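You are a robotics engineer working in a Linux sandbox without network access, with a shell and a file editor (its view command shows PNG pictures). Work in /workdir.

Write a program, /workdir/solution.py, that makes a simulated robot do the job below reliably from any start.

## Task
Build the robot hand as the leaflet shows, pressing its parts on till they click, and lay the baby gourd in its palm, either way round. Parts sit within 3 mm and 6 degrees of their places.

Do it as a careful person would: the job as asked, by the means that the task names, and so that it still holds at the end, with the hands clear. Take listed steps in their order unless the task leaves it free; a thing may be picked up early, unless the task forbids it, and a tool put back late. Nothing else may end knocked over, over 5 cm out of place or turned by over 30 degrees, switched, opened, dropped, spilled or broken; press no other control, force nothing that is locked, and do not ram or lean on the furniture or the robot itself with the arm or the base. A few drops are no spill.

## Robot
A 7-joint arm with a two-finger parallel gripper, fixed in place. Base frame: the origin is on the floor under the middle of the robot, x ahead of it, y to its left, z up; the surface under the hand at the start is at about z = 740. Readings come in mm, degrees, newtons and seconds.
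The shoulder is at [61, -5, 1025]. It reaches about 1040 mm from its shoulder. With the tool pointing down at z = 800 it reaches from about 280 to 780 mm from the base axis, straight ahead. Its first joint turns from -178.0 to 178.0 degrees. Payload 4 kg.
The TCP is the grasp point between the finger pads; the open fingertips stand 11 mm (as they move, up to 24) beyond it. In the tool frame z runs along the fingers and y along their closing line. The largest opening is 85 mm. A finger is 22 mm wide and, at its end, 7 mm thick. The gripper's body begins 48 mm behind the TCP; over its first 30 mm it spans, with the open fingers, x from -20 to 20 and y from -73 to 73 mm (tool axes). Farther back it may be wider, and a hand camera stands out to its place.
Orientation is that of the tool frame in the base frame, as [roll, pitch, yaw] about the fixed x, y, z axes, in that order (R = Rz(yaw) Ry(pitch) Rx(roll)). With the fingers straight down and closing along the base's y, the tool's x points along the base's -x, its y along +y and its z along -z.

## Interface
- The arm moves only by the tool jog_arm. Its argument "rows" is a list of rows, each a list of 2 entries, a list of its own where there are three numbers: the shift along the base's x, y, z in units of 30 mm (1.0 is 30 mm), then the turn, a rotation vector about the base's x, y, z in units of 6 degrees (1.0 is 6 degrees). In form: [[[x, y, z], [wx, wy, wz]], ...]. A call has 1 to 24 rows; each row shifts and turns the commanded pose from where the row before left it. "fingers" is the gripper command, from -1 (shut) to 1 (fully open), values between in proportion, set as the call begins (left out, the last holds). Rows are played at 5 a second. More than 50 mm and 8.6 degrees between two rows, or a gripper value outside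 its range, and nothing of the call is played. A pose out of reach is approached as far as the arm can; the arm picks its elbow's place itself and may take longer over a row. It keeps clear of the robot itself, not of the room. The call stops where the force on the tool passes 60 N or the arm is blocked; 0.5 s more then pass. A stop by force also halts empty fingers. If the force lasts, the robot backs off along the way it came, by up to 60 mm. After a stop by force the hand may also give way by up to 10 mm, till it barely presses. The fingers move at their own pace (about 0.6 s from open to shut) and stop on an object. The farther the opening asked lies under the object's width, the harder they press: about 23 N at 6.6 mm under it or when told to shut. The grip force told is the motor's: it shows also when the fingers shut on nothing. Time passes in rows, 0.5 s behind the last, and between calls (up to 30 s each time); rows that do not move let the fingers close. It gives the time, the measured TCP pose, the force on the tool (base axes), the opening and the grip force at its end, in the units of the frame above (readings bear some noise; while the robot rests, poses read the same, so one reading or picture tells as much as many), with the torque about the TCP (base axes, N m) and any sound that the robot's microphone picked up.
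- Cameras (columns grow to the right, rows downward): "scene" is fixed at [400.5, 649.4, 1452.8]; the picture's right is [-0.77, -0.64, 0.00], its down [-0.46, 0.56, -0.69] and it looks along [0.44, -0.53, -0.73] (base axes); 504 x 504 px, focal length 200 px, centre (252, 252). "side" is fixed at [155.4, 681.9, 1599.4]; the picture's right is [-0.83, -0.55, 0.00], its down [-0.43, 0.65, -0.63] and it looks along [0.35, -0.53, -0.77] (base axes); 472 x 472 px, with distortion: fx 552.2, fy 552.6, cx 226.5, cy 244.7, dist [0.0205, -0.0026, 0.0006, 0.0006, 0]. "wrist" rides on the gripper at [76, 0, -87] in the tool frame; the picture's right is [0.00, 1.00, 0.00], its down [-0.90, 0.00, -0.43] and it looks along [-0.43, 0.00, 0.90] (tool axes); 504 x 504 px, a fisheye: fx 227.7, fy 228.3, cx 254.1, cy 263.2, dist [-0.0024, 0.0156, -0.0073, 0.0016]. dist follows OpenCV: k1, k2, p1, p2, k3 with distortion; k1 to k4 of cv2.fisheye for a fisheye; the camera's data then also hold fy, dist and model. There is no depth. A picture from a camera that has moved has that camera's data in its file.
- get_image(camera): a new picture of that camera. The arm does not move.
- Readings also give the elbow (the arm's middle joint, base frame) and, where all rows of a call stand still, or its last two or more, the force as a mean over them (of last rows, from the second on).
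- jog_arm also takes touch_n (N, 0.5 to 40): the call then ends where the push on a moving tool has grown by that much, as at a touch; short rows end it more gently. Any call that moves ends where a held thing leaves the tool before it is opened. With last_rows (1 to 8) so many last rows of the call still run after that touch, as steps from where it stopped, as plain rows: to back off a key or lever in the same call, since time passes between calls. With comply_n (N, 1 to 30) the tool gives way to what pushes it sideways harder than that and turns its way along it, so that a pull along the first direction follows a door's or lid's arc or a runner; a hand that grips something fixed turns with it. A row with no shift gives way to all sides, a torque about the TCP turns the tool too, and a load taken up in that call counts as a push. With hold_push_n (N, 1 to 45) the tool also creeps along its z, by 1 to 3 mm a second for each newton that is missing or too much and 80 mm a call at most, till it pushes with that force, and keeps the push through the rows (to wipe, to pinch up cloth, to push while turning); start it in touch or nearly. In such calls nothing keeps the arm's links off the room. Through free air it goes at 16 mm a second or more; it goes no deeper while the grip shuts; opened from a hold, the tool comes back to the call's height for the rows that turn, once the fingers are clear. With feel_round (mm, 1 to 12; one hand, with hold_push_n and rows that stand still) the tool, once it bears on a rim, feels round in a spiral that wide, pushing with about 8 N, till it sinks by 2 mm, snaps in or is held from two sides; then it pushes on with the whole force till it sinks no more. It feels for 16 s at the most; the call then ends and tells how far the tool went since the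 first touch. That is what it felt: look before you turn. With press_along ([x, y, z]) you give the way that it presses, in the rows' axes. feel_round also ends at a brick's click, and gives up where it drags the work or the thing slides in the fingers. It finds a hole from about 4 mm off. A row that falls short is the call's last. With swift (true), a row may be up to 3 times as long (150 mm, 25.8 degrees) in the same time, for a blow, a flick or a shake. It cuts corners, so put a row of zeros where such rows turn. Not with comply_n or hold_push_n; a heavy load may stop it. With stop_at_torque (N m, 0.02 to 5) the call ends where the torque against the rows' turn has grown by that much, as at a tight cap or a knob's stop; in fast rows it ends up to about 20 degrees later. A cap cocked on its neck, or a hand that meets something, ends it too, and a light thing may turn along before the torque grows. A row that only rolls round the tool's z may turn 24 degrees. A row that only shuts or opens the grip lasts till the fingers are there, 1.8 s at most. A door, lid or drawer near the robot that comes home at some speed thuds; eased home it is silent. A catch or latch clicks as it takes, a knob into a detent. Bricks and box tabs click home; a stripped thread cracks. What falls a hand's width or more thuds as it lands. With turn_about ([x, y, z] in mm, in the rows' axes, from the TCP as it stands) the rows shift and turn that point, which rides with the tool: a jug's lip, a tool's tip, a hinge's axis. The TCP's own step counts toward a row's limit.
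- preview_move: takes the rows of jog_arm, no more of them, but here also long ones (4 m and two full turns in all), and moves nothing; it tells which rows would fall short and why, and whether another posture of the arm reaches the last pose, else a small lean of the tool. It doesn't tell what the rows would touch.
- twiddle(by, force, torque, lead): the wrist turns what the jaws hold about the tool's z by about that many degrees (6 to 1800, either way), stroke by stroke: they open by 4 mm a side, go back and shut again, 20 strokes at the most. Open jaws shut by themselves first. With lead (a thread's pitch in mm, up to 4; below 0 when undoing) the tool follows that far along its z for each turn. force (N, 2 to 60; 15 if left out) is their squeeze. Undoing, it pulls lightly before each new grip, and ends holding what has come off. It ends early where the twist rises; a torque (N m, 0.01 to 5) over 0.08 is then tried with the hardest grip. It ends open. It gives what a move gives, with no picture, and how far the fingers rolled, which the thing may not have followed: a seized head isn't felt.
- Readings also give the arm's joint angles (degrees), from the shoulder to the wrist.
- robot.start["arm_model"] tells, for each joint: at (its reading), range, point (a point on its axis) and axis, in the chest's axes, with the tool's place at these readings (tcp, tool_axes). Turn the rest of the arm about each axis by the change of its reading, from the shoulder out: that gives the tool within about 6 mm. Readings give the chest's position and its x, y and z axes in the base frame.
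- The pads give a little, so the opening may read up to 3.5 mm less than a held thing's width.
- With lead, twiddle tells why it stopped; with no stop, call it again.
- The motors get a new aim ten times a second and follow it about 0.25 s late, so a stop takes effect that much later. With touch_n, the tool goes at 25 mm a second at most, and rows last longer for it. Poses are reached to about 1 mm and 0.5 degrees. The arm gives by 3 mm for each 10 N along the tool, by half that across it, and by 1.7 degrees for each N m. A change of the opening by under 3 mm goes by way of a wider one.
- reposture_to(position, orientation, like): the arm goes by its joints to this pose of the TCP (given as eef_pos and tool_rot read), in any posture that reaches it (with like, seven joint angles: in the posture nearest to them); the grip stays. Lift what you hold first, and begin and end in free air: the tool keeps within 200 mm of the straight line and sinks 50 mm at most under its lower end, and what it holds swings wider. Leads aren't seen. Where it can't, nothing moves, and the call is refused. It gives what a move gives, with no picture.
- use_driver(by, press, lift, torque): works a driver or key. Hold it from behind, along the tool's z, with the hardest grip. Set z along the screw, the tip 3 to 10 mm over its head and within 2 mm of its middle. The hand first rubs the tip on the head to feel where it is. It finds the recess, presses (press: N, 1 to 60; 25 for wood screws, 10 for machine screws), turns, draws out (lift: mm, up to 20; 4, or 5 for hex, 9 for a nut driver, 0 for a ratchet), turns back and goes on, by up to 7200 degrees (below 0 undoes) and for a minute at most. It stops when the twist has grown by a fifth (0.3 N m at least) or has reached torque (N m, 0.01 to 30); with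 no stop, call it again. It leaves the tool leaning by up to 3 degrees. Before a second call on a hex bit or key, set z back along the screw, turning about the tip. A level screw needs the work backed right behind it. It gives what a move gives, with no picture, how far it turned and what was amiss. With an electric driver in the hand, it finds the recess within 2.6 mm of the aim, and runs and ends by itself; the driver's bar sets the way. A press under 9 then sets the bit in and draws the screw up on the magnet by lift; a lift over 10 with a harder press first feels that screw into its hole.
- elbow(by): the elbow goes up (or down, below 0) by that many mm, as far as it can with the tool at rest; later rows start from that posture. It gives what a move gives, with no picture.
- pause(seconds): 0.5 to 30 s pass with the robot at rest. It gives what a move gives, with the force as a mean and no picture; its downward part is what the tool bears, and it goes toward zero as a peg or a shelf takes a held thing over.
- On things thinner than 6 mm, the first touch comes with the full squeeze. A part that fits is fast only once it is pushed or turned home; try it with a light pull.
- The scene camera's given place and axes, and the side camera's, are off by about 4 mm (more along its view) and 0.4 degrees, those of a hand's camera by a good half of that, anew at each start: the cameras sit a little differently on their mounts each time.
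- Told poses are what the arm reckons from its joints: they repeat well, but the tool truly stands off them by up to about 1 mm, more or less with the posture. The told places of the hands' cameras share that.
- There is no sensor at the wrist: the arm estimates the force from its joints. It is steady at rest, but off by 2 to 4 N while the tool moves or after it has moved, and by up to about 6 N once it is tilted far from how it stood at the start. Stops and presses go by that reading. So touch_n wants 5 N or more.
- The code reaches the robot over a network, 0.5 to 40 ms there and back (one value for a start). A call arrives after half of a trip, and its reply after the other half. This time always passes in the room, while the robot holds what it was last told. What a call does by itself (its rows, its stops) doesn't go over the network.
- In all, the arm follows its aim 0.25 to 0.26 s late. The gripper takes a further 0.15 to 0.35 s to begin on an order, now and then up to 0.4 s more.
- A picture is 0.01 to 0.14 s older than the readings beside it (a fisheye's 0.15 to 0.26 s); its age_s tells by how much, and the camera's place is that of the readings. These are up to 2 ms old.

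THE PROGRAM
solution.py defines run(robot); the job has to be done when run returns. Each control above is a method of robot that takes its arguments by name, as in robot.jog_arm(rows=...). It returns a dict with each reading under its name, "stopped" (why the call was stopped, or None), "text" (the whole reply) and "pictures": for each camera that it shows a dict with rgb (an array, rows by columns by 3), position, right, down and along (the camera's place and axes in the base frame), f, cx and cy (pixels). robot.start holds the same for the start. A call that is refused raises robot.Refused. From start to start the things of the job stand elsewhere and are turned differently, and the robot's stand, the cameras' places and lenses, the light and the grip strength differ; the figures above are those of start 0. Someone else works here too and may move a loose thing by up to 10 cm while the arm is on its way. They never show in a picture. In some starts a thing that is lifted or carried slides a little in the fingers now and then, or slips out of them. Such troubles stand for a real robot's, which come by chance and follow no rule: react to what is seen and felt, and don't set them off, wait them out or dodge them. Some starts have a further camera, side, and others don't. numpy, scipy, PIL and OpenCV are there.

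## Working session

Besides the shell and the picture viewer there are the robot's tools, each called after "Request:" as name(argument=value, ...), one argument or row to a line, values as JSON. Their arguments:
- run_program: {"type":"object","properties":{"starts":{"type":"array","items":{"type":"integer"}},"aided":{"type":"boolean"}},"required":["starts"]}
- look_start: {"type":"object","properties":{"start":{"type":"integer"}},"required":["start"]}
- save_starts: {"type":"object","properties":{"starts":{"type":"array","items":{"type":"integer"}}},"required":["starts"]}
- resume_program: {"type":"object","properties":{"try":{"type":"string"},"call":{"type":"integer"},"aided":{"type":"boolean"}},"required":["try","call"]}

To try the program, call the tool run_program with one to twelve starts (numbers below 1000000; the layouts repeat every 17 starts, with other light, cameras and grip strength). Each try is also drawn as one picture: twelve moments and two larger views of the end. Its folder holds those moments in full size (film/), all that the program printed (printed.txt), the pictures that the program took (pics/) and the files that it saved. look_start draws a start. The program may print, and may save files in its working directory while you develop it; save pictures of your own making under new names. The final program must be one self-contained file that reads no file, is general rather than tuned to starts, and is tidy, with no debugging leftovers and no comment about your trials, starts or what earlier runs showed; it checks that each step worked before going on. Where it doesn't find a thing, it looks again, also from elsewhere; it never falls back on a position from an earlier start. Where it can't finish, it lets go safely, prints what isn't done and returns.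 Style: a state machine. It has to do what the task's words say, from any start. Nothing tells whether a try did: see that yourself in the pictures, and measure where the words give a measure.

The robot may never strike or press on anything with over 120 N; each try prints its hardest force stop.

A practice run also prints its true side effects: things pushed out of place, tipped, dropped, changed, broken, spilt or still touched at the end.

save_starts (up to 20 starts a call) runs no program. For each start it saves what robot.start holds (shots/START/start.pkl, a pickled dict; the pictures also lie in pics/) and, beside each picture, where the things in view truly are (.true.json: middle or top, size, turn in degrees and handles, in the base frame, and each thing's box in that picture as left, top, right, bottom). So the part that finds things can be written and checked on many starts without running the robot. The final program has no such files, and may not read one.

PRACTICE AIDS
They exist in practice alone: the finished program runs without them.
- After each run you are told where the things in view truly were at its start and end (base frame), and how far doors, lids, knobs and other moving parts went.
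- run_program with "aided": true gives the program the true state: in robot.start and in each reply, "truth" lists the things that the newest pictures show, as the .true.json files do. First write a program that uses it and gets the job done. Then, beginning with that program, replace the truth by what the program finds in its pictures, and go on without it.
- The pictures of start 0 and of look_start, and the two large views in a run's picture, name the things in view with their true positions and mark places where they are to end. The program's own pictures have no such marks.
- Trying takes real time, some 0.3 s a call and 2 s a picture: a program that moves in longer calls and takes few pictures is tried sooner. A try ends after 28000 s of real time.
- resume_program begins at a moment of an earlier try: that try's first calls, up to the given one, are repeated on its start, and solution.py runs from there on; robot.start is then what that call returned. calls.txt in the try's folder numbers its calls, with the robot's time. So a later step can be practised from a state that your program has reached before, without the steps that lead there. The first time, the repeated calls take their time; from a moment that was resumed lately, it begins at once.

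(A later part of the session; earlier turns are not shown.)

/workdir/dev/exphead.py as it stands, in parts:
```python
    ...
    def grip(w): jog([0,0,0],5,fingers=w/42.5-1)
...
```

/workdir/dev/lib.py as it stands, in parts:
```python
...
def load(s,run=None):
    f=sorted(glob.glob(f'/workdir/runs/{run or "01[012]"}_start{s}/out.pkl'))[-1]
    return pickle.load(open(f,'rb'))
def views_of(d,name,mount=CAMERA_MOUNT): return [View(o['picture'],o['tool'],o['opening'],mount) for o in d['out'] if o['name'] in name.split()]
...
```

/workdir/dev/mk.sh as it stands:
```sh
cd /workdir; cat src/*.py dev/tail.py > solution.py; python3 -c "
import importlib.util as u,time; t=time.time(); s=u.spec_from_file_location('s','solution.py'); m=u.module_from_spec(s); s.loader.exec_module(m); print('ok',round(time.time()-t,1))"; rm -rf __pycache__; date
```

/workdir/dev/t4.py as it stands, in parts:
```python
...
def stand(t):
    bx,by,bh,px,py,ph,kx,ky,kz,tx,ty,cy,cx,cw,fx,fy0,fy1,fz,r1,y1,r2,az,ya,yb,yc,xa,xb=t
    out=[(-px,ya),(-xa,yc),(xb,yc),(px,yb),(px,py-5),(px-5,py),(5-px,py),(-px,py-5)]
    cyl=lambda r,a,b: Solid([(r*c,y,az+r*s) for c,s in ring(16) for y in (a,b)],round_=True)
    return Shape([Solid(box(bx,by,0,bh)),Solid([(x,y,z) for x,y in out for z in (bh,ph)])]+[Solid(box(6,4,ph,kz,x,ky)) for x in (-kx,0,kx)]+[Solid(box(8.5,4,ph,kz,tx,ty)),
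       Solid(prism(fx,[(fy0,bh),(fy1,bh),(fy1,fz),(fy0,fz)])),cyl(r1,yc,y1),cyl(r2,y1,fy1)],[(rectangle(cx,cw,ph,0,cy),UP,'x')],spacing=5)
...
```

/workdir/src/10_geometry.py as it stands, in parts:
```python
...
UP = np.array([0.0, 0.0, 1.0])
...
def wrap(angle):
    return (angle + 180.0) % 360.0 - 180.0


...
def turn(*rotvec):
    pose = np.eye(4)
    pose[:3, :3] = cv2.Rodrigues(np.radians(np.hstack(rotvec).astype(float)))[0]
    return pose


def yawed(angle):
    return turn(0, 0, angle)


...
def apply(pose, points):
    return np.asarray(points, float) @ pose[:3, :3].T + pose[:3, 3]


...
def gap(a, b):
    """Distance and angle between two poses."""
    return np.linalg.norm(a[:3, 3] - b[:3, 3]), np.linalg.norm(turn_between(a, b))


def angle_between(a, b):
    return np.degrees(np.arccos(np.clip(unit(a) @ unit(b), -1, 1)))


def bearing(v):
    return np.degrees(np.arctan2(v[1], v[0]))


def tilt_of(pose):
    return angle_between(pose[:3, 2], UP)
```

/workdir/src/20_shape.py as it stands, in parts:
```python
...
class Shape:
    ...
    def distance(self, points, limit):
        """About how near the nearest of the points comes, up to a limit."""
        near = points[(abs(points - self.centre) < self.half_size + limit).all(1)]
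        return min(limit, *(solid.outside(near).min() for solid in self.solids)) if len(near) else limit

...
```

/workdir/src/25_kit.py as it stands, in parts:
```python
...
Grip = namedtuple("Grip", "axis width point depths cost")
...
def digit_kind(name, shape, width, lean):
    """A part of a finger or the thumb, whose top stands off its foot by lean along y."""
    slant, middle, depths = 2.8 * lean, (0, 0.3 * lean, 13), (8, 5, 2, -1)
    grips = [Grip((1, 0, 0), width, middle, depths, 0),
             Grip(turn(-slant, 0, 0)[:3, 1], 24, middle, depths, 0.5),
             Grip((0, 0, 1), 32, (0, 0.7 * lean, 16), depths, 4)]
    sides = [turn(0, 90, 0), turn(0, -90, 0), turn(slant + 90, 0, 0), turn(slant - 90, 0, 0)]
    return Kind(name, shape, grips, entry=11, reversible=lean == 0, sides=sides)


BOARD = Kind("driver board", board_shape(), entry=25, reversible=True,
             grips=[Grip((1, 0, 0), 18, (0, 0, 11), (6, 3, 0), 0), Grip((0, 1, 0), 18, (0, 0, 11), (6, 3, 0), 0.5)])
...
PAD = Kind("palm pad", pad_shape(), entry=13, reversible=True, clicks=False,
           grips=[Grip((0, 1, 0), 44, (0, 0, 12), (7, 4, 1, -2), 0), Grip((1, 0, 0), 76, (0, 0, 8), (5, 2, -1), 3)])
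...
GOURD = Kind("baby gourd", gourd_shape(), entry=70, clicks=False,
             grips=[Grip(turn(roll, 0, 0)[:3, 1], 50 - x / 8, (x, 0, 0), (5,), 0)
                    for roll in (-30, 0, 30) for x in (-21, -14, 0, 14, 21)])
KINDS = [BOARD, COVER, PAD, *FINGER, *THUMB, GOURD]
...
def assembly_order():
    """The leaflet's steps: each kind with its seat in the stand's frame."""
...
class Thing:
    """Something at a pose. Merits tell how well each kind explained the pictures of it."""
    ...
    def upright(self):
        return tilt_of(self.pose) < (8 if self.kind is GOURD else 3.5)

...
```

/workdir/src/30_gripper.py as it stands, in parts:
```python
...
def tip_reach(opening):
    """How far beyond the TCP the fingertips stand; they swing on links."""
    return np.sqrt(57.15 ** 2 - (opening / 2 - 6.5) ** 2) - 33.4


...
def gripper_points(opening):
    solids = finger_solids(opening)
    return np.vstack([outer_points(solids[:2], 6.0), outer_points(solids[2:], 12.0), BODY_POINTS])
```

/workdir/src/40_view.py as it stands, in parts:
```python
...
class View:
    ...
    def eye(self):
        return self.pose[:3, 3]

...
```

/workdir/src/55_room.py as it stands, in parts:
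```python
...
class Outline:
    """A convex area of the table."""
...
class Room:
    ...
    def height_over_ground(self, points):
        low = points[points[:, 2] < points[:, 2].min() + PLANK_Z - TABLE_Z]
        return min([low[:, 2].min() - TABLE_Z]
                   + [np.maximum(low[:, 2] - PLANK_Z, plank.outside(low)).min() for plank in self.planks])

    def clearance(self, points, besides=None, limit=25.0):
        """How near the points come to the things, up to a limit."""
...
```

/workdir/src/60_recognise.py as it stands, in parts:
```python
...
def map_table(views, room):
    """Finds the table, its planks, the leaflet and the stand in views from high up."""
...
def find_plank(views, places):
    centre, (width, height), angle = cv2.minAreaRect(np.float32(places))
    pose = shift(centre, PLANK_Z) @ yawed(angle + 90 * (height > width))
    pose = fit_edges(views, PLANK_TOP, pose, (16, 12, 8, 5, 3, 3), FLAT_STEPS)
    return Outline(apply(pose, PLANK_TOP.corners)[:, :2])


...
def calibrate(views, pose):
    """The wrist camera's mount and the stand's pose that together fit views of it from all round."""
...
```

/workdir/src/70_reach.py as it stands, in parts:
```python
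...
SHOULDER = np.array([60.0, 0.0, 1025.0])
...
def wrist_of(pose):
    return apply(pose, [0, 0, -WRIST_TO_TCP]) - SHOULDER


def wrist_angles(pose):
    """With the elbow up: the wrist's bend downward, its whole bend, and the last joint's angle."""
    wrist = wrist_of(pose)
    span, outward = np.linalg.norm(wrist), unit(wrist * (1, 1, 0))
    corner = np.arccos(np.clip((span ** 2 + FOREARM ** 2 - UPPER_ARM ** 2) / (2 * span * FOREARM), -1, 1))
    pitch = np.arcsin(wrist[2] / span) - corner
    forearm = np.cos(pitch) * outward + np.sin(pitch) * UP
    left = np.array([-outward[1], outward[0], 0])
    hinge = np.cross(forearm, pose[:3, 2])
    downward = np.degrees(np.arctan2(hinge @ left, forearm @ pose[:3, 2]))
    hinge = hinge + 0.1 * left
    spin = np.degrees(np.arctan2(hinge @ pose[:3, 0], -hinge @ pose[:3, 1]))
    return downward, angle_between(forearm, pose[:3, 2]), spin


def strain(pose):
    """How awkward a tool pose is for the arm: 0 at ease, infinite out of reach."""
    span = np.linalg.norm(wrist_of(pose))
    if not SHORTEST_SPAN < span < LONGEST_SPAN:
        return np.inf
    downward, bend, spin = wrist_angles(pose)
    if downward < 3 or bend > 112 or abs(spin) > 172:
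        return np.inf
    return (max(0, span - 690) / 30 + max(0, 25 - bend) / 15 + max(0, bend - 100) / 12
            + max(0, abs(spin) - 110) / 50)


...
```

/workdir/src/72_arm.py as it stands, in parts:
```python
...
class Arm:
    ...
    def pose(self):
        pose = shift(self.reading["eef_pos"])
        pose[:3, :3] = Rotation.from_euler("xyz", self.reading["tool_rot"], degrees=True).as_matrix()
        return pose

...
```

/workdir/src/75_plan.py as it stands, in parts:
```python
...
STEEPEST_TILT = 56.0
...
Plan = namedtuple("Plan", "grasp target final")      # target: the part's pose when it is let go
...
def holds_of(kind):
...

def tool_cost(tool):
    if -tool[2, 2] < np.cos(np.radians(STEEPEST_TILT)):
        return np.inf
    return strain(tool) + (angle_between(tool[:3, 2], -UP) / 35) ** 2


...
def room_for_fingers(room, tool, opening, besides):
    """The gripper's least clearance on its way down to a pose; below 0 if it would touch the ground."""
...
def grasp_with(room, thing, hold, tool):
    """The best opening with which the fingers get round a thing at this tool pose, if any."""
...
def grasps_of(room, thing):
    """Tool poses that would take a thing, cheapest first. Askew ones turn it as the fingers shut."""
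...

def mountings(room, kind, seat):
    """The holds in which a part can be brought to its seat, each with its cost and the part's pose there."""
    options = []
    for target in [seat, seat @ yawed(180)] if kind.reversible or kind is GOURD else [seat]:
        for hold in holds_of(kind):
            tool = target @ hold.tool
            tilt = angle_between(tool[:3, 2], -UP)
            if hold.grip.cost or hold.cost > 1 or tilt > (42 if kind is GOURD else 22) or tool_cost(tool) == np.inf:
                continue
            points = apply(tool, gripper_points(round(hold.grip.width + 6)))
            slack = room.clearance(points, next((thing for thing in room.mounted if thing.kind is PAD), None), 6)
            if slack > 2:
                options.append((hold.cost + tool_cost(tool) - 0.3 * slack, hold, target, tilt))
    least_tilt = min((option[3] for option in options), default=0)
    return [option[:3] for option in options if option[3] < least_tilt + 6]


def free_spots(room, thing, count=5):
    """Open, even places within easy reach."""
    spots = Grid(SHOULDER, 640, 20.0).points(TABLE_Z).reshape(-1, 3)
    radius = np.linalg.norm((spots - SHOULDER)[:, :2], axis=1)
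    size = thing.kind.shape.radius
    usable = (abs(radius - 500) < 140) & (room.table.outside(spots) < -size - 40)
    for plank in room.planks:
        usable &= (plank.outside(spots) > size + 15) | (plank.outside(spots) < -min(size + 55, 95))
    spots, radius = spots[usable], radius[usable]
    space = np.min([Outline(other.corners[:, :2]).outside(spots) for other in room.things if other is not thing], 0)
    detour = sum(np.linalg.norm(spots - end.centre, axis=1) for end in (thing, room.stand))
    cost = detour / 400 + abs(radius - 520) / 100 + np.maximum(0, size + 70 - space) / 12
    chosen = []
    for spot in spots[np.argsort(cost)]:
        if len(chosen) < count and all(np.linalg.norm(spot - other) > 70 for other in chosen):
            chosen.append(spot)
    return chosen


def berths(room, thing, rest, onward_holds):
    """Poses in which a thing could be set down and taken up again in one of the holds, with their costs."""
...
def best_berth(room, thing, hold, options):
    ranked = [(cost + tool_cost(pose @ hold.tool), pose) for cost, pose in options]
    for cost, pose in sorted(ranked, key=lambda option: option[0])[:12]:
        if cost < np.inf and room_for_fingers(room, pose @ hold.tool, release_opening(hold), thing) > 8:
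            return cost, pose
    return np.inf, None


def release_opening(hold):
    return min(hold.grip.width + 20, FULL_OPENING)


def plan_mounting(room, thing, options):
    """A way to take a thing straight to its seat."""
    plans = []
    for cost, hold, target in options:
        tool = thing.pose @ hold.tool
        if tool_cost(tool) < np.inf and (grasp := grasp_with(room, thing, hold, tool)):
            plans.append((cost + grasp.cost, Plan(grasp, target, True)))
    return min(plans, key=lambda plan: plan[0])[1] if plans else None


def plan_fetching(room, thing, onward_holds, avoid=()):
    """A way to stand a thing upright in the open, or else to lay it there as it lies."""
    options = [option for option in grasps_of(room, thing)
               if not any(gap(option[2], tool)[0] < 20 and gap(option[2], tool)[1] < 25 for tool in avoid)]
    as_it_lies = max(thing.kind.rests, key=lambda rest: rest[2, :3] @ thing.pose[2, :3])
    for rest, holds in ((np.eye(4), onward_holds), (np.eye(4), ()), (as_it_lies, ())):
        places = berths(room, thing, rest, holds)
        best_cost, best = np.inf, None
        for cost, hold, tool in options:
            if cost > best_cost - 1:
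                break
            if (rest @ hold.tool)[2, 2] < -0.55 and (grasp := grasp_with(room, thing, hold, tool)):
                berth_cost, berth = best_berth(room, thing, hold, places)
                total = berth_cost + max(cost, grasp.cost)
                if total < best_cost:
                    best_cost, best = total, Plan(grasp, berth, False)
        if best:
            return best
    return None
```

View /workdir/start0/pics/000_side.png

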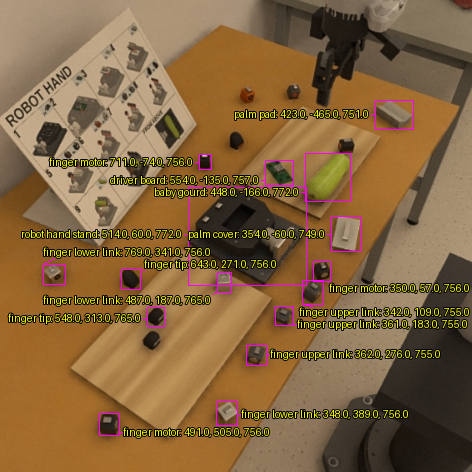

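```bash
cd /workdir && cat > dev/rooms.py <<'E'
exec(open('/workdir/dev/lib.py').read())
import os
sn=lambda k:''.join(w[0] for w in k.name.split()[:2]); K={k.name:k for k in KINDS+[STAND,LEAFLET]}
def get_room(s):
    f=f'/workdir/dev/full{s}.pkl'
    if not os.path.exists(f):
        d=load(s); room=Room(); vs=views_of(d,'over'); map_table(vs,room)
        M,T=calibrate(views_of(d,'stand'),room.stand.pose); map_table(views_of(d,'over',M),room)
        vv=views_of(d,'survey',M); room.planks=[find_plank(vv,p.corners) for p in room.planks]
        pickle.dump(dict(stand=T,leaflet=room.leaflet.pose,table=room.table.corners,planks=[p.corners for p in room.planks],loose=pickle.load(open(f'/workdir/dev/room{s}.pkl','rb'))),open(f,'wb'))
    d=pickle.load(open(f,'rb')); room=Room(); room.stand=Thing(STAND,d['stand']); room.leaflet=Thing(LEAFLET,d['leaflet']); room.table=Outline(d['table']); room.planks=[Outline(p) for p in d['planks']]
    room.loose=[Thing(K[n],p) for n,p in d['loose']]; return room
E
cat > dev/t15.py <<'E'
exec(open('/workdir/dev/rooms.py').read())
for kind in KINDS:
    for g in kind.grips[:5]:
        hs=[h for h in holds_of(kind) if h.grip is g]
        n=len(g.depths); hs=hs[:len(hs)//2]
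        for di,dp in enumerate(g.depths):
            print(sn(kind),np.round(g.axis,1),g.width,dp,' '.join(f'{kind.shape.distance(apply(h.tool,gripper_points(round(g.width+4))),2):.0f}' for h in hs[di::n]))
        if kind in FINGER[1:3]+THUMB: break
E
python3 dev/t15.py | cut -c1-130 | awk '{k=$1 $2 $3 $4; if(k!=p)print; p=k}'; python3 -c "
exec(open('/workdir/dev/lib.py').read())
print([round(tip_reach(w),1) for w in (0,12,18,24,30,44,50,60,70,85)])"
```

```text
db [1 0 0] 18 6 2 1 -1 -1 -1 -1 -1 -1 -1 -0 -1 -1 -0 -0 -1 -1 -1 -1 -1 -1 -1 -1 -1 -0 -0 -1 -1 -0 -1 -1 -1 -1 -1 -1 -1 1
db [0 1 0] 18 6 2 1 -1 -1 -1 -1 -1 -1 -1 -0 -1 -1 -0 -1 -1 -1 -1 -1 -1 -1 -1 -1 -1 -1 -0 -1 -1 -0 -1 -1 -1 -1 -1 -1 -1 1
pc [0 1 0] 12 3 2 0 -1 -1 -2 -1 -2 -2 -2 -2 -2 -2 -2 -2 -2 -2 -2 -2 -1 -2 -2 -2 -2 -2 -2 -2 -2 -2 -2 -2 -2 -1 -2 -1 -1 0
pp [0 1 0] 44 7 2 2 2 2 2 2 2 2 1 1 1 1 2 2 2 2 2 2 2 2 2 2 2 2 2 1 1 1 1 2 2 2 2 2 2 2
pp [1 0 0] 76 5 2 2 2 2 2 2 2 2 2 2 2 2 2 2 2 2 2 2 2 2 2 2 2 2 2 2 2 2 2 2 2 2 2 2 2 2
fm [1 0 0] 24 8 2 2 2 2 2 2 2 2 2 2 2 2 2 2 2 2 2 2 2 2 2 2 2 2 2 2 2 2 2 2 2 2 2 2 2 2
fm [0. 1. 0.] 24 8 2 2 2 2 2 2 2 2 2 2 2 2 2 2 2 2 2 2 2 2 2 2 2 2 2 2 2 2 2 2 2 2 2 2 2 2
fm [0 0 1] 32 8 2 2 2 2 2 2 2 2 2 2 2 2 2 2 2 2 2 2 2 2 2 2 2 2 2 2 2 2 2 2 2 2 2 2 2 2
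fl [1 0 0] 24 8 2 2 2 2 2 2 2 2 2 2 2 2 2 2 2 2 2 2 2 2 2 2 2 2 2 2 2 2 2 2 2 2 2 2 2 2
fu [1 0 0] 24 8 2 2 2 2 2 2 2 2 2 2 2 2 2 2 2 2 2 2 2 2 2 2 2 2 2 2 2 2 2 2 2 2 2 2 2 2
ft [1 0 0] 24 8 2 2 2 2 2 2 2 2 2 2 2 2 2 2 2 2 2 2 2 2 2 2 2 2 2 2 2 2 2 2 2 2 2 2 2 2
ft [0.  1.  0.2] 24 8 1 1 1 1 1 1 1 1 1 1 1 1 1 1 1 1 1 1 1 1 1 1 1 1 1 1 1 1 1 1 1 1 1 1 1 1
ft [0 0 1] 32 8 2 2 2 2 2 2 2 2 2 2 2 2 2 2 2 2 2 2 2 2 2 2 2 2 2 2 2 2 2 2 2 2 2 2 2 2
tm [1 0 0] 30 8 2 2 2 2 2 2 2 2 2 2 2 2 2 2 2 2 2 2 2 2 2 2 2 2 2 2 2 2 2 2 2 2 2 2 2 2
tl [1 0 0] 30 8 2 2 2 2 2 2 2 2 2 2 2 2 2 2 2 2 2 2 2 2 2 2 2 2 2 2 2 2 2 2 2 2 2 2 2 2
tu [1 0 0] 30 8 2 2 2 2 2 2 2 2 2 2 2 2 2 2 2 2 2 2 2 2 2 2 2 2 2 2 2 2 2 2 2 2 2 2 2 2
tt [1 0 0] 30 8 2 2 2 2 2 2 2 2 2 2 2 2 2 2 2 2 2 2 2 2 2 2 2 2 2 2 2 2 2 2 2 2 2 2 2 2
bg [ 0.   0.9 -0.5] 52.625 5 2 2 2 2 2 2 -2 -15 -19 -14 -19 -15 -2 2 2 2 2 2 2 2 2 2 2 2 2 2 2 2 2 2 2 2 2 2 2 2
[np.float64(23.4), np.float64(23.7), np.float64(23.7), np.float64(23.5), np.float64(23.1), np.float64(21.6), np.float64(20.7), np.float64(18.7), np.float64(16.1), np.float64(11.0)]
```

```bash
cd /workdir && export OMP_NUM_THREADS=1 OPENBLAS_NUM_THREADS=1 && cat > dev/t15.py <<'E'
exec(open('/workdir/dev/rooms.py').read())
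for s in map(int,sys.argv[1:]):
    room=get_room(s)
    for t in room.loose:
        if tilt_of(t.pose)>50 and t.kind is not GOURD:
            c=Counter(); places=berths(room,t,np.eye(4),()); best=None
            for cost,hold,tool in grasps_of(room,t):
                c['all']+=1
                if hold.tool[2,2]>-0.55: continue
                c['up']+=1
                if t.kind.shape.distance(apply(hold.tool, gripper_points(round(hold.grip.width + 4))), 2) < 0.8: c['self']+=1; continue
                if room.height_over_ground(apply(tool, gripper_points(round(hold.grip.width)))) < 1.5: c['ground']+=1; continue
                if not grasp_with(room,t,hold,tool): c['room']+=1; continue
                if best_berth(room,t,hold,places)[1] is None: c['berth']+=1; continue
                c['ok']+=1
            print(s,sn(t.kind),'r',round(np.hypot(*(t.centre-SHOULDER)[:2])),'up',t.pose[2,:3],'top dir',round(wrap(bearing(t.pose[:3,2])-bearing(t.centre-SHOULDER))),'clear',round(room.clearance(t.corners,t,60)),len(places),dict(c))
E
(python3 dev/t15.py 1 3 4 5 6 7 8 > /tmp/a.txt &  python3 dev/t15.py 9 10 11 12 13 16 > /tmp/b.txt; wait); cat /tmp/a.txt /tmp/b.txt
```

```text
1 fu r 688 up [0.02 0.97 0.22] top dir -50 clear 21 72 {'all': 622}
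3 fu r 686 up [-1.   -0.01  0.04] top dir -24 clear 60 90 {'all': 700}
3 fl r 574 up [ 1.   -0.02  0.03] top dir -24 clear 20 90 {'all': 930, 'up': 32, 'ground': 20, 'room': 7, 'berth': 5}
4 fu r 331 up [-1.   -0.01  0.02] top dir -176 clear 23 90 {'all': 854}
6 tt r 670 up [-0.   -0.99  0.13] top dir -24 clear 60 90 {'all': 704}
6 fu r 690 up [-1.    0.02  0.04] top dir -74 clear 41 90 {'all': 612, 'up': 56, 'ground': 33, 'berth': 22, 'room': 1}
7 fu r 675 up [0.02 0.98 0.22] top dir -38 clear 21 90 {'all': 700}
8 fu r 335 up [-0.03  0.99  0.1 ] top dir 162 clear 26 90 {'all': 866}
9 fm r 445 up [-1.   -0.01 -0.  ] top dir 123 clear 40 90 {'all': 911, 'up': 64, 'ground': 43, 'ok': 14, 'berth': 7}
10 fu r 700 up [ 0.03 -0.95 -0.3 ] top dir -7 clear 11 90 {'all': 310}
11 fu r 498 up [-1.   -0.01  0.03] top dir -98 clear 3 90 {'all': 886, 'up': 80, 'ground': 50, 'room': 30}
11 fm r 637 up [-1.   -0.01  0.03] top dir 38 clear 20 90 {'all': 766}
13 tu r 736 up [-0.04 -0.98  0.2 ] top dir -45 clear 24 90 {'all': 574}
13 fm r 634 up [0.02 1.   0.02] top dir -43 clear 60 90 {'all': 768, 'up': 8, 'ground': 4, 'ok': 2, 'berth': 2}
16 fm r 546 up [ 1.   -0.01  0.02] top dir -130 clear 7 90 {'all': 936, 'up': 56, 'ground': 29, 'room': 27}
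```

```bash
cd /workdir && export OMP_NUM_THREADS=1 OPENBLAS_NUM_THREADS=1 && python3 - <<'E'
import re
p='src/25_kit.py'; s=open(p).read()
s=s.replace('''             grips=[Grip(turn(roll, 0, 0)[:3, 1], 50 - x / 8, (x, 0, 0), (5,), 0)
                    for roll in (-30, 0, 30) for x in (-21, -14, 0, 14, 21)])''','''             grips=[Grip((0, 1, 0), 50 - x / 8, (x, 0, 0), (6,), 0) for x in (-21, -14, -7, 0, 7, 14, 21)])''')
open(p,'w').write(s)
p='src/75_plan.py'; s=open(p).read()
a=s.index('def mountings'); b=s.index('def free_spots')
s=s[:a]+'''def mountings(room, kind, seat):
    """The holds in which a part can be brought to its seat, each with its cost and the part's pose there."""
    yaws = (0, 180) if kind.reversible or kind is GOURD else (0,)
    rolls = range(-30, 31, 15) if kind is GOURD else (0,)
    bed = room.stand if kind is BOARD else next((thing for thing in room.mounted if thing.kind is PAD), None)
    options = []
    for yaw, roll, hold in itertools.product(yaws, rolls, holds_of(kind)):
        pitch = angle_between(hold.tool[:3, 2], -UP)
        if hold.grip.cost or hold.cost > 1 or pitch > 22:
            continue
        target = seat @ yawed(yaw) @ turn(roll, 0, 0)
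        tool = target @ hold.tool
        slack = room.clearance(apply(tool, gripper_points(round(hold.grip.width + 6))), bed, 6)
        if slack > 2 and tool_cost(tool) < np.inf:
            leverage = abs(hold.grip.point[0])
            options.append((hold.cost + tool_cost(tool) + leverage / 20 - 0.5 * slack, hold, target, pitch))
    least_pitch = min((option[3] for option in options), default=0)
    return [option[:3] for option in options if option[3] < least_pitch + 6]


'''+s[b:]
a=s.index('def plan_fetching')
s=s[:a]+'''def righting_holds(kind, rest):
    """The holds that keep the gripper off the table both with the part at this rest and with it upright."""
    def clears(pose, hold):
        tool = pose @ hold.tool
        lowest = apply(tool, gripper_points(round(hold.grip.width)))[:, 2].min()
        return tool[2, 2] < -0.6 and lowest > apply(pose, kind.shape.corners)[:, 2].min() + 2

    return [hold for hold in holds_of(kind) if hold.tool[2, 2] < -0.6 and clears(rest, hold) and clears(np.eye(4), hold)]


def plan_fetching(room, thing, onward_holds, avoid=()):
    """A way to stand a thing upright in the open, or else to lay it there so that it can be stood up next."""
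    options = [option for option in grasps_of(room, thing)
               if not any(gap(option[2], tool)[0] < 20 and gap(option[2], tool)[1] < 25 for tool in avoid)]
    as_it_lies = max(thing.kind.rests, key=lambda rest: rest[2, :3] @ thing.pose[2, :3])
    aims = (np.eye(4), onward_holds), (np.eye(4), ()), (as_it_lies, righting_holds(thing.kind, as_it_lies))
    for rest, holds in aims:
        places = berths(room, thing, rest, holds)
        best_cost, best = np.inf, None
        for cost, hold, tool in options:
            if cost > best_cost - 1:
                break
            if (rest @ hold.tool)[2, 2] < -0.55 and (grasp := grasp_with(room, thing, hold, tool)):
                berth_cost, berth = best_berth(room, thing, hold, places)
                total = berth_cost + max(cost, grasp.cost)
                if total < best_cost:
                    best_cost, best = total, Plan(grasp, berth, False)
        if best:
            return best
    return None
'''
s=s.replace('''        if cost < np.inf and room_for_fingers(room, pose @ hold.tool, release_opening(hold), thing) > 8:''','''        if cost < np.inf and all(room_for_fingers(room, pose @ hold.tool, opening, thing) > 8
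                                 for opening in (hold.grip.width, release_opening(hold))):''')
open(p,'w').write(s)
E
cat > dev/t14.py <<'E'
exec(open('/workdir/dev/rooms.py').read())
for s in map(int,sys.argv[1:]):
    room=get_room(s); out=[]; tm=0; T=room.stand.pose
    for kind,seat in assembly_order():
        c=[t for t in room.loose if t.kind is kind]; seat=T@seat
        if c:
            p=min(c,key=lambda t:(not t.upright,np.linalg.norm(t.centre-seat[:3,3]))); txt=''
            for k in range(5):
                t0=time.time()
                o=mountings(room,kind,seat); plan=(p.upright and plan_mounting(room,p,o)) or plan_fetching(room,p,[h for _,h,_ in o]); tm=max(tm,time.time()-t0)
                r=np.hypot(*(p.centre-SHOULDER)[:2])
                if not plan or not o: txt+=f' NONE r{r:.0f} t{tilt_of(p.pose):.0f} o{len(o)}'; break
                g=plan.grasp
                if plan.final:
                    if kind is GOURD: txt+=f' x{g.hold.grip.point[0]} {angle_between(g.tool[:3,2],-UP):.0f}/{angle_between((plan.target@g.hold.tool)[:3,2],-UP):.0f}'
                    break
                txt+=f' [r{r:.0f} t{tilt_of(p.pose):.0f}>{tilt_of(plan.target):.0f} ax{np.argmax(np.abs(g.hold.grip.axis))} hc{g.hold.cost:.1f} {angle_between(g.tool[:3,2],-UP):.0f}/{angle_between((plan.target@g.hold.tool)[:3,2],-UP):.0f} sk{gap(g.tool,p.pose@g.hold.tool)[1]:.0f}]'.replace(' sk0','').replace(' hc0.0','')
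                p.pose=plan.target
            if txt: out.append(sn(kind)+txt)
            room.loose.remove(p)
        room.mounted.append(Thing(kind,seat))
    print(s,round(tm,1),' | '.join(out))
E
(python3 dev/t14.py 1 3 4 5 6 7 8 > /tmp/a.txt &  python3 dev/t14.py 9 10 11 12 13 16 > /tmp/b.txt; wait); cat /tmp/a.txt /tmp/b.txt
```

```text
1 1.4 db [r733 t13>0 ax1 hc1.2 11/20] | pp [r854 t0>0 ax1 hc0.8 30/30] | fm [r727 t0>0 ax0 10/10] | fm [r743 t0>0 ax0 10/10] | fl [r739 t0>0 ax0 10/10] | tu [r727 t0>0 ax1 hc2.0 17/17] | fu [r790 t0>0 ax0 20/20] | fu [r688 t77>76 ax0 3/4] [r531 t76>0 ax0 hc0.8 36/40] | ft [r674 t0>0 ax0 0/0] | ft [r637 t27>0 ax0 hc0.8 28/10] | bg x21 2/30
3 2.6 fl [r535 t0>0 ax1 hc1.2 11/11] | fl [r574 t89>90 ax1 hc0.5 2/0] [r516 t90>0 ax1 hc2.8 50/41] | fu [r535 t22>0 ax0 18/10] | fu [r686 t88>90 ax1 hc0.5 2/0] [r516 t90>90 ax1 hc0.5 0/0] [r516 t90>90 ax1 hc0.5 0/0] [r516 t90>90 ax1 hc0.5 0/0] [r516 t90>90 ax1 hc0.5 0/0] | ft [r593 t0>0 ax0 0/0] | bg NONE r364 t1 o0
4 1.9 pp [r860 t0>0 ax1 hc0.8 30/30] | fl [r604 t12>0 ax0 2/10] | fu [r331 t89>90 ax1 hc0.5 11/10] [r519 t90>90 ax1 hc0.5 0/0] [r519 t90>90 ax1 hc0.5 0/0] [r519 t90>90 ax1 hc0.5 0/0] [r519 t90>90 ax1 hc0.5 0/0] | ft [r616 t0>0 ax0 0/0] | ft [r756 t0>0 ax0 20/20] | bg x7 22/36
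5 1.2 pc [r756 t0>0 ax1 hc0.8 20/20] | pp [r686 t6>0 ax1 4/10] | tl [r823 t0>0 ax1 hc2.0 32/32] | ft [r724 t0>0 ax0 10/10] | bg x14 6/31
6 2.0 pc [r637 t4>0 ax1 4/0] | fm [r774 t0>0 ax0 20/20] | fl [r548 t0>0 ax0 20/20] | fu [r690 t88>90 ax1 hc1.2 8/10] [r500 t90>90 ax1 hc0.5 0/0] [r500 t90>90 ax1 hc0.5 0/0] [r500 t90>90 ax1 hc0.5 0/0] [r500 t90>90 ax1 hc0.5 0/0] | tt [r670 t83>78 ax0 3/2] [r564 t78>0 ax0 hc0.8 38/40] | bg NONE r457 t2 o0
7 1.1 fm [r748 t0>0 ax0 20/20] | tl [r832 t0>0 ax0 hc0.8 30/30] | fl [r793 t0>0 ax0 20/20] | fu [r675 t77>76 ax0 3/4] [r539 t76>0 ax0 hc1.5 26/50] | ft [r780 t0>0 ax0 20/20] | ft [r726 t0>0 ax0 10/10] | bg x7 21/36
8 1.1 pc [r784 t0>0 ax1 hc1.5 17/10 sk14] | pp [r648 t7>0 ax1 7/0] | tm [r819 t0>0 ax0 20/20] | fl [r617 t0>0 ax0 0/0] | bg x7 22/36
9 1.4 pp [r630 t9>0 ax1 1/10] | tm [r810 t0>0 ax1 hc0.5 20/20] | fm [r796 t0>0 ax0 20/20] | fm [r445 t90>0 ax1 hc2.0 40/50] | ft [r750 t0>0 ax1 hc1.2 16/16] | ft [r730 t29>0 ax0 hc0.8 7/30] | bg x21 1/30
10 1.4 db [r785 t13>0 ax0 hc1.5 27/40] | fm [r758 t0>0 ax0 20/20] | fl [r357 t0>0 ax0 10/10] | tu [r503 t20>0 ax0 20/0] | fu [r482 t0>0 ax0 0/0] | fu [r700 t107>104 ax0 3/6 sk14] [r525 t104>104 ax0 4/4] [r525 t104>104 ax0 4/4] [r525 t104>104 ax0 4/4] [r525 t104>104 ax0 4/4] | tt [r749 t0>0 ax0 20/20] | bg x-14 9/31
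11 2.0 fm [r637 t89>90 ax1 hc0.5 2/0] [r511 t90>0 ax1 hc2.0 40/50] | fu [r498 t88>90 ax1 hc0.5 2/0 sk14] [r506 t90>90 ax1 hc0.5 0/0] [r506 t90>90 ax1 hc0.5 0/0] [r506 t90>90 ax1 hc0.5 0/0] [r506 t90>90 ax1 hc0.5 0/0] | bg x14 13/31
12 1.3 tm [r483 t21>0 ax1 hc0.5 2/20] | fm [r682 t27>0 ax0 8/20] | tl [r738 t0>0 ax1 hc1.2 15/15] | fu [r824 t0>0 ax1 hc2.0 24/24] | bg NONE r367 t2 o0
13 1.1 db [r688 t12>0 ax0 12/10] | fm [r634 t89>0 ax0 hc1.5 39/50 sk28] | fu [r645 t24>0 ax0 hc0.8 24/0] | tt [r755 t0>0 ax0 20/20] | ft [r774 t0>0 ax0 20/20] | bg x-14 8/31
16 1.2 fm [r546 t89>90 ax1 hc0.5 1/0] [r623 t90>0 ax1 hc2.0 40/50] | fl [r735 t0>0 ax1 hc1.2 15/15] | fu [r805 t0>0 ax0 hc0.8 30/30] | fu [r901 t0>0 ax1 hc2.8 33/33 sk28] | ft [r733 t0>0 ax0 20/20] | bg x21 2/30
```

```bash
cd /workdir && export OMP_NUM_THREADS=1 OPENBLAS_NUM_THREADS=1 && cat > dev/t15.py <<'E'
exec(open('/workdir/dev/rooms.py').read())
for s in (1,3,4,5,6,7,8,9,10,11,12,13,16):
    room=get_room(s); T=room.stand.pose; room.loose=[]
    print(s,T[:2,3],round(bearing(T[:3,1])),'leaflet',room.leaflet.pose[:2,3],round(bearing(room.leaflet.pose[:3,0])))
    if s not in (3,6,12): continue
    for kind,seat in assembly_order()[:-1]: room.mounted.append(Thing(kind,T@seat))
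    seat=T@assembly_order()[-1][1]; bed=room.mounted[2]; res=[]
    for roll,hold in itertools.product(range(-40,41,5),holds_of(GOURD)):
        pitch=angle_between(hold.tool[:3,2],-UP)
        if pitch>52: continue
        tool=seat@turn(roll,0,0)@hold.tool
        sl=room.clearance(apply(tool,gripper_points(round(hold.grip.width+6))),bed,6)
        if sl>0: res.append((round(sl,1),roll,hold.grip.point[0],round(np.degrees(np.arcsin(hold.tool[0,2]))),round(tool_cost(tool),1),round(np.linalg.norm(wrist_of(tool))),np.round(wrist_angles(tool)).tolist()))
    res.sort(key=lambda r:r[1])
    for r in res[:8]+[r for r in res if r[4]<99][:8]: print('   ',*r)
E
python3 dev/t15.py
```

```text
1 [593.63 -18.2 ] 1 leaflet [896.77  41.44] -4
3 [469.19   7.36] 1 leaflet [687.11  38.67] 3
    0.7 25 0 -20 inf 333 [7.0, 28.0, 175.0]
    0.7 25 0 -20 0.8 333 [7.0, 28.0, -5.0]
    1.2 25 7 -10 inf 319 [2.0, 15.0, 162.0]
    0.8 25 7 -20 inf 335 [8.0, 29.0, 175.0]
    0.8 25 7 -20 0.8 335 [8.0, 29.0, -5.0]
    1.2 25 7 -10 inf 319 [2.0, 15.0, -18.0]
    0.4 25 14 0 inf 313 [0.0, 1.0, 101.0]
    1.4 25 14 -10 inf 320 [3.0, 16.0, 163.0]
    0.7 25 0 -20 0.8 333 [7.0, 28.0, -5.0]
    0.8 25 7 -20 0.8 335 [8.0, 29.0, -5.0]
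    1.7 30 0 -30 2.5 336 [8.0, 41.0, -166.0]
    1.7 30 0 -30 1.4 336 [8.0, 41.0, 14.0]
    1.8 35 14 -30 2.5 324 [3.0, 44.0, -153.0]
    1.8 35 14 -30 1.6 324 [3.0, 44.0, 27.0]
    4.3 35 21 -30 2.5 328 [5.0, 44.0, -153.0]
    3.0 35 21 -40 3.1 368 [21.0, 54.0, -157.0]
4 [523.52 -99.02] -11 leaflet [783.23 -16.05] -4
5 [481.03 256.49] 44 leaflet [725.38 405.21] 47
6 [468.07 100.04] 0 leaflet [748.78 138.89] -1
    0.7 25 0 -20 inf 314 [-2.0, 21.0, 174.0]
    0.7 25 0 -20 inf 314 [-2.0, 21.0, -6.0]
    1.2 25 7 -10 inf 314 [-1.0, 7.0, 142.0]
    0.8 25 7 -20 inf 315 [-2.0, 22.0, 174.0]
    0.8 25 7 -20 inf 315 [-2.0, 22.0, -6.0]
    1.2 25 7 -10 inf 314 [-1.0, 7.0, -38.0]
    0.4 25 14 0 inf 323 [2.0, 7.0, 35.0]
    1.4 25 14 -10 inf 313 [-1.0, 8.0, 145.0]
7 [556.08   4.72] -2 leaflet [853.37 -88.32] 1
8 [512.92 -97.37] -7 leaflet [767.28 -83.3 ] 2
9 [664.97 -45.99] 91 leaflet [880.03 -84.78] -9
10 [561.91 -53.37] 1 leaflet [ 819.75 -161.36] -4
11 [518.86 -65.8 ] 1 leaflet [778.36  46.1 ] -2
12 [307.43 380.81] 39 leaflet [486.12 590.51] 43
    0.7 25 0 -20 inf 338 [-2.0, 18.0, 164.0]
    0.7 25 0 -20 inf 338 [-2.0, 18.0, -16.0]
    1.2 25 7 -10 inf 343 [1.0, 4.0, 109.0]
    0.8 25 7 -20 inf 338 [-2.0, 18.0, 164.0]
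    0.8 25 7 -20 inf 338 [-2.0, 18.0, -16.0]
    1.2 25 7 -10 inf 343 [1.0, 4.0, -71.0]
    0.4 25 14 0 1.4 357 [6.0, 11.0, 34.0]
    1.4 25 14 -10 inf 342 [1.0, 5.0, 114.0]
    0.4 25 14 0 1.4 357 [6.0, 11.0, 34.0]
    0.4 25 14 0 2.2 357 [6.0, 11.0, -146.0]
    2.2 25 21 0 1.5 354 [6.0, 10.0, 35.0]
    2.2 25 21 0 2.2 354 [6.0, 10.0, -145.0]
13 [ 321.78 -377.92] -40 leaflet [ 471.11 -645.75] -44
16 [514.6  239.23] -2 leaflet [761.01 352.08] 8
```

```bash
cd /workdir && export OMP_NUM_THREADS=1 OPENBLAS_NUM_THREADS=1 && python3 - <<'E'
p='src/70_reach.py'; s=open(p).read()
s=s.replace("    hinge = hinge + 0.1 * left\n","    hinge = hinge * np.sign(downward) + 0.1 * left\n")
s=s.replace("if downward < 3 or bend","if downward < -12 or bend")
s=s.replace("""max(0, bend - 100) / 12
            + max(0, abs(spin) - 110) / 50)""","""max(0, bend - 100) / 12
            + max(0, 8 - downward) / 3 + max(0, abs(spin) - 110) / 50)""")
open(p,'w').write(s)
p='src/25_kit.py'; s=open(p).read()
s=s.replace("Grip(turn(-slant, 0, 0)[:3, 1], 24, middle, depths, 0.5),","Grip(turn(-slant, 0, 0)[:3, 1], 24 + abs(lean) / 4, middle, depths, 0.5),")
s=s.replace("slant, middle, depths = 2.8 * lean, (0, 0.3 * lean, 13), (8, 5, 2, -1)","slant, middle, depths = 2.8 * lean, (0, 0.4 * lean, 13), (8, 5, 2, 0)")
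open(p,'w').write(s)
E
(python3 dev/t14.py 1 3 4 5 6 7 8 > /tmp/a.txt &  python3 dev/t14.py 9 10 11 12 13 16 > /tmp/b.txt; wait); cat /tmp/a.txt /tmp/b.txt | sed -E 's/[a-z]{2} \[r[0-9]+ t[0-9]{1,2}>0 [^]]*\] \| //g'
```

```text
1 1.3 fu [r688 t77>76 ax0 3/4] [r531 t76>0 ax0 hc0.8 36/40] | bg x21 2/30
3 1.4 fl [r574 t89>90 ax1 hc0.5 2/0] [r516 t90>0 ax1 hc2.5 50/41] | fu [r686 t88>90 ax1 hc0.5 2/0] [r516 t90>90 ax1 hc0.5 0/0] [r516 t90>90 ax1 hc0.5 0/0] [r516 t90>90 ax1 hc0.5 0/0] [r516 t90>90 ax1 hc0.5 0/0] | bg x21 1/30
4 1.2 fu [r331 t89>90 ax1 hc0.5 11/10] [r519 t90>90 ax1 hc0.5 0/0] [r519 t90>90 ax1 hc0.5 0/0] [r519 t90>90 ax1 hc0.5 0/0] [r519 t90>90 ax1 hc0.5 0/0] | bg x21 2/30
5 1.1 bg x21 4/30
6 1.3 fu [r690 t88>90 ax1 hc0.5 3/0] [r500 t90>90 ax1 hc0.5 0/0] [r500 t90>90 ax1 hc0.5 0/0] [r500 t90>90 ax1 hc0.5 0/0] [r500 t90>90 ax1 hc0.5 0/0] | tt [r670 t83>78 ax0 3/2] [r564 t78>0 ax0 hc0.8 38/40] | bg x21 2/30
7 1.1 fu [r675 t77>76 ax0 3/4] [r539 t76>0 ax0 hc1.5 26/50] | bg x21 1/30
8 1.2 bg x21 2/30
9 1.4 bg x21 1/30
10 1.2 fu [r700 t107>104 ax0 3/6 sk14] [r525 t104>0 ax0 hc1.5 54/50] | bg x-21 1/30
11 1.4 fm [r637 t89>90 ax1 hc0.5 2/0] [r511 t90>0 ax1 hc2.0 40/50] | fu [r498 t88>90 ax1 hc0.5 2/0 sk14] [r506 t90>90 ax1 hc0.5 0/0] [r506 t90>90 ax1 hc0.5 0/0] [r506 t90>90 ax1 hc0.5 0/0] [r506 t90>90 ax1 hc0.5 0/0] | bg x21 3/30
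12 1.1 bg x21 2/30
13 1.2 bg x-21 2/30
16 1.2 fm [r546 t89>90 ax1 hc0.5 1/0] [r623 t90>0 ax1 hc2.0 40/50] | bg x21 2/30
```

```bash
cd /workdir && export OMP_NUM_THREADS=1 OPENBLAS_NUM_THREADS=1 && cat > dev/t15.py <<'E'
exec(open('/workdir/dev/rooms.py').read())
for kind in FINGER+THUMB:
    print(sn(kind),[len(righting_holds(kind,r)) for r in kind.rests[1:]], end=' ')
    g=kind.grips[1]; pr=(kind.shape.corners-g.point)@g.axis; print(pr.min().round(1),pr.max().round(1),g.width)
kind=FINGER[2]; rest=kind.rests[1]
for hold in holds_of(kind):
    if hold.tool[2,2]<-.5 and (rest@hold.tool)[2,2]<-.5 and hold.cost>1.5:
        lo=[ (apply(p@hold.tool, gripper_points(round(hold.grip.width)))[:, 2].min()-apply(p, kind.shape.corners)[:, 2].min()).round(1) for p in (rest,np.eye(4))]
        print(hold.cost,round(angle_between((rest@hold.tool)[:3,2],-UP)),round(angle_between(hold.tool[:3,2],-UP)),*lo)
E
python3 dev/t15.py
```

```text
fm [3, 3, 3, 3] -11.6 11.6 24.0
fl [1, 1, 0, 8] -12.0 12.3 25.0
fu [0, 0, 10, 0] -12.5 12.0 25.25
ft [1, 1, 10, 0] -12.6 12.2 25.075
tm [5, 5, 3, 3] -11.6 11.6 24.0
tl [1, 1, 8, 0] -12.3 12.0 25.0
tu [0, 0, 0, 10] -12.0 12.5 25.25
tt [1, 1, 0, 9] -12.2 12.6 25.075
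2.0 40 51 3.0 -6.2
2.5 40 51 4.5 -4.9
2.0 50 42 1.9 -0.1
2.5 50 42 3.2 1.4
2.0 50 42 -3.9 -0.1
2.5 50 42 -2.6 1.4
2.0 40 51 3.0 -1.1
2.5 40 51 4.5 0.1
```

```bash
cd /workdir && export OMP_NUM_THREADS=1 OPENBLAS_NUM_THREADS=1 && python3 - <<'E'
p='src/25_kit.py'; s=open(p).read()
s=s.replace('''    slant, middle, depths = 2.8 * lean, (0, 0.4 * lean, 13), (8, 5, 2, 0)
    grips = [Grip((1, 0, 0), width, middle, depths, 0),
             Grip(turn(-slant, 0, 0)[:3, 1], 24 + abs(lean) / 4, middle, depths, 0.5),''','''    slant, depths = 2.8 * lean, (8, 5, 2, 0)
    grips = [Grip((1, 0, 0), width, (0, 0.4 * lean, 13), depths, 0),
             Grip(turn(-slant, 0, 0)[:3, 1], 24 + abs(lean) / 4, (0, 0.55 * lean, 16), depths, 0.5),''')
open(p,'w').write(s)
p='src/75_plan.py'; s=open(p).read()
s=s.replace('''def tool_cost(tool):
    if -tool[2, 2] < np.cos(np.radians(STEEPEST_TILT)):
        return np.inf
    return strain(tool) + (angle_between(tool[:3, 2], -UP) / 35) ** 2
''','''def points_down(tool):
    return -tool[2, 2] > np.cos(np.radians(STEEPEST_TILT))


def tool_cost(tool):
    return strain(tool) + (angle_between(tool[:3, 2], -UP) / 35) ** 2 if points_down(tool) else np.inf
''')
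s=s.replace('''        lowest = apply(tool, gripper_points(round(hold.grip.width)))[:, 2].min()
        return tool[2, 2] < -0.6 and lowest > apply(pose, kind.shape.corners)[:, 2].min() + 2

    return [hold for hold in holds_of(kind) if hold.tool[2, 2] < -0.6 and clears(rest, hold) and clears(np.eye(4), hold)]''','''        ground = apply(pose, kind.shape.corners)[:, 2].min()
        return points_down(tool) and apply(tool, gripper_points(round(hold.grip.width)))[:, 2].min() > ground + 2

    return [hold for hold in holds_of(kind) if clears(rest, hold) and clears(np.eye(4), hold)]''')
s=s.replace("if (rest @ hold.tool)[2, 2] < -0.55 and","if points_down(rest @ hold.tool) and")
s=s.replace("        if tool_cost(tool) < np.inf and (grasp := grasp_with(room, thing, hold, tool)):","        if tool_cost(tool) < 4 and (grasp := grasp_with(room, thing, hold, tool)):")
open(p,'w').write(s)
E
python3 dev/t15.py | head -8; (python3 dev/t14.py 1 3 4 5 6 7 8 > /tmp/a.txt &  python3 dev/t14.py 9 10 11 12 13 16 > /tmp/b.txt; wait); cat /tmp/a.txt /tmp/b.txt | sed -E 's/[a-z]{2} \[r[0-9]+ t[0-9]{1,2}>0 [^]]*\] \| //g'; bash dev/mk.sh
```

```text
fm [3, 3, 3, 3] -11.6 11.6 24.0
fl [3, 3, 0, 8] -12.0 12.3 25.0
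fu [2, 2, 10, 0] -12.5 12.0 25.25
ft [4, 4, 10, 0] -12.6 12.2 25.075
tm [6, 6, 3, 3] -11.6 11.6 24.0
tl [4, 4, 8, 0] -12.3 12.0 25.0
tu [3, 3, 0, 10] -12.0 12.5 25.25
tt [4, 4, 0, 9] -12.2 12.6 25.075
1 1.3 fu [r688 t77>76 ax0 3/4] [r531 t76>0 ax0 hc0.8 36/40] | bg x21 2/30
3 1.2 fu [r686 t88>90 ax1 hc0.5 2/0] [r516 t90>0 ax1 hc2.5 40/51] | bg x21 1/30
4 1.2 fu [r331 t89>90 ax1 hc0.5 11/10] [r519 t90>0 ax1 hc2.0 50/42] | bg x21 2/30
5 1.1 bg x21 4/30
6 1.2 tt [r670 t83>78 ax0 3/2] [r564 t78>0 ax0 hc0.8 38/40] | bg x21 2/30
7 1.1 fu [r675 t77>76 ax0 3/4] [r539 t76>0 ax0 hc1.5 26/50] | bg x21 1/30
8 1.1 bg x21 2/30
9 1.3 bg x21 1/30
10 1.2 fu [r700 t107>104 ax0 3/6 sk14] [r525 t104>0 ax0 hc1.5 54/50] | bg x-21 1/30
11 1.3 fm [r637 t89>90 ax1 hc0.5 2/0] [r511 t90>0 ax1 hc2.0 40/50] | fu [r498 t88>90 ax1 hc0.5 2/0 sk14] [r506 t90>0 ax1 hc2.0 50/42] | bg x21 3/30
12 1.1 bg x21 2/30
13 1.1 bg x-21 2/30
16 1.1 fm [r546 t89>90 ax1 hc0.5 1/0] [r623 t90>0 ax1 hc2.0 40/50] | bg x21 2/30
ok 0.6
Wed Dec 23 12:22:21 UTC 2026
```

Request:
run_program(
  starts=[0,5],
)

```text
start 0: the program ran to its end; ended at 836 s after 525 calls; force stops 0; side effects: none; picture: runs/012_start0/film.png
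truly, at the start (base frame, mm): robot hand stand middle [514.0, 60.0, 772.0], turned -91.0 degrees; palm pad middle [423.0, -465.0, 751.0], turned 159.0 degrees; baby gourd middle [448.0, -166.0, 772.0], turned -90.0 degrees; driver board middle [554.0, -135.0, 757.0], turned -32.0 degrees; palm cover middle [354.0, -60.0, 749.0], turned 107.0 degrees; finger motor middle [491.0, 505.0, 756.0], turned -151.0 degrees; finger lower link middle [487.0, 187.0, 765.0], turned -142.0 degrees; finger upper link middle [362.0, 276.0, 755.0], turned -76.0 degrees; finger tip middle [643.0, 271.0, 756.0], turned 94.0 degrees; finger motor middle [350.0, 57.0, 756.0], turned 139.0 degrees; finger lower link middle [769.0, 341.0, 756.0], turned -15.0 degrees; finger upper link middle [342.0, 109.0, 755.0], turned -8.0 degrees; finger tip middle [548.0, 313.0, 765.0], turned -91.0 degrees; finger motor middle [711.0, -74.0, 756.0], turned -149.0 degrees; finger lower link middle [348.0, 389.0, 756.0], turned 68.0 degrees; finger upper link middle [361.0, 183.0, 755.0], turned -175.0 degrees
truly, at the end (base frame, mm): robot hand stand middle [514.0, 60.0, 772.0], turned -91.0 degrees; palm pad middle [536.0, 59.0, 807.0], turned -92.0 degrees; baby gourd middle [538.0, 49.0, 835.0], turned -91.0 degrees; driver board middle [536.0, 59.0, 779.0], turned 89.0 degrees; palm cover middle [536.0, 59.0, 797.0], turned -91.0 degrees; finger motor middle [583.0, 14.0, 808.0], turned 89.0 degrees; finger lower link middle [587.0, 102.0, 833.0], turned -91.0 degrees; finger upper link middle [585.0, 14.0, 857.0], turned -91.0 degrees; finger tip middle [582.0, 102.0, 881.0], turned -91.0 degrees; finger motor middle [584.0, 58.0, 808.0], turned 89.0 degrees; finger lower link middle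 [586.0, 58.0, 833.0], turned -92.0 degrees; finger upper link middle [585.0, 58.0, 857.0], turned -92.0 degrees; finger tip middle [581.0, 58.0, 881.0], turned -91.0 degrees; finger motor middle [585.0, 102.0, 808.0], turned -91.0 degrees; finger lower link middle [585.0, 14.0, 833.0], turned -91.0 degrees; finger upper link middle [586.0, 102.0, 857.0], turned -92.0 degrees
left 0 real 622 cpu 43

start 5: the program ran to its end; ended at 870 s after 525 calls; force stops 0; side effects: none; picture: runs/012_start5/film.png
truly, at the start (base frame, mm): robot hand stand middle [481.0, 256.0, 772.0], turned -46.0 degrees; palm pad middle [733.0, -127.0, 756.0], turned 111.0 degrees; baby gourd middle [681.0, 274.0, 767.0], turned -134.0 degrees; driver board middle [378.0, 360.0, 757.0], turned 169.0 degrees; palm cover middle [775.0, 245.0, 749.0], turned 77.0 degrees; finger motor middle [398.0, 612.0, 756.0], turned 47.0 degrees; finger lower link middle [283.0, 376.0, 765.0], turned 177.0 degrees; finger upper link middle [172.0, 520.0, 764.0], turned 122.0 degrees; finger tip middle [519.0, 527.0, 756.0], turned -146.0 degrees; finger motor middle [246.0, 235.0, 756.0], turned -96.0 degrees; finger lower link middle [189.0, 460.0, 765.0], turned 161.0 degrees; finger upper link middle [364.0, 138.0, 755.0], turned -82.0 degrees; finger tip middle [559.0, 481.0, 756.0], turned 6.0 degrees; finger motor middle [192.0, 309.0, 756.0], turned 132.0 degrees; finger lower link middle [241.0, 500.0, 765.0], turned 59.0 degrees; finger upper link middle [597.0, 409.0, 755.0], turned 49.0 degrees
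truly, at the end (base frame, mm): robot hand stand middle [481.0, 256.0, 772.0], turned -46.0 degrees; palm pad middle [497.0, 271.0, 807.0], turned -46.0 degrees; baby gourd middle [506.0, 265.0, 835.0], turned -46.0 degrees; driver board middle [497.0, 271.0, 779.0], turned 134.0 degrees; palm cover middle [497.0, 271.0, 797.0], turned -46.0 degrees; finger motor middle [531.0, 304.0, 808.0], turned -46.0 degrees; finger lower link middle [502.0, 338.0, 833.0], turned -46.0 degrees; finger upper link middle [563.0, 273.0, 857.0], turned -46.0 degrees; finger tip middle [529.0, 302.0, 881.0], turned -46.0 degrees; finger motor middle [501.0, 336.0, 808.0], turned -46.0 degrees; finger lower link middle [563.0, 274.0, 833.0], turned -47.0 degrees; finger upper link middle [532.0, 305.0, 857.0], turned -46.0 degrees; finger tip middle [499.0, 334.0, 881.0], turned -46.0 degrees; finger motor middle [562.0, 272.0, 808.0], turned 134.0 degrees; finger lower link middle [533.0, 306.0, 833.0], turned -46.0 degrees; finger upper link middle [502.0, 337.0, 857.0], turned -46.0 degrees
left 0 real 656 cpu 49
```

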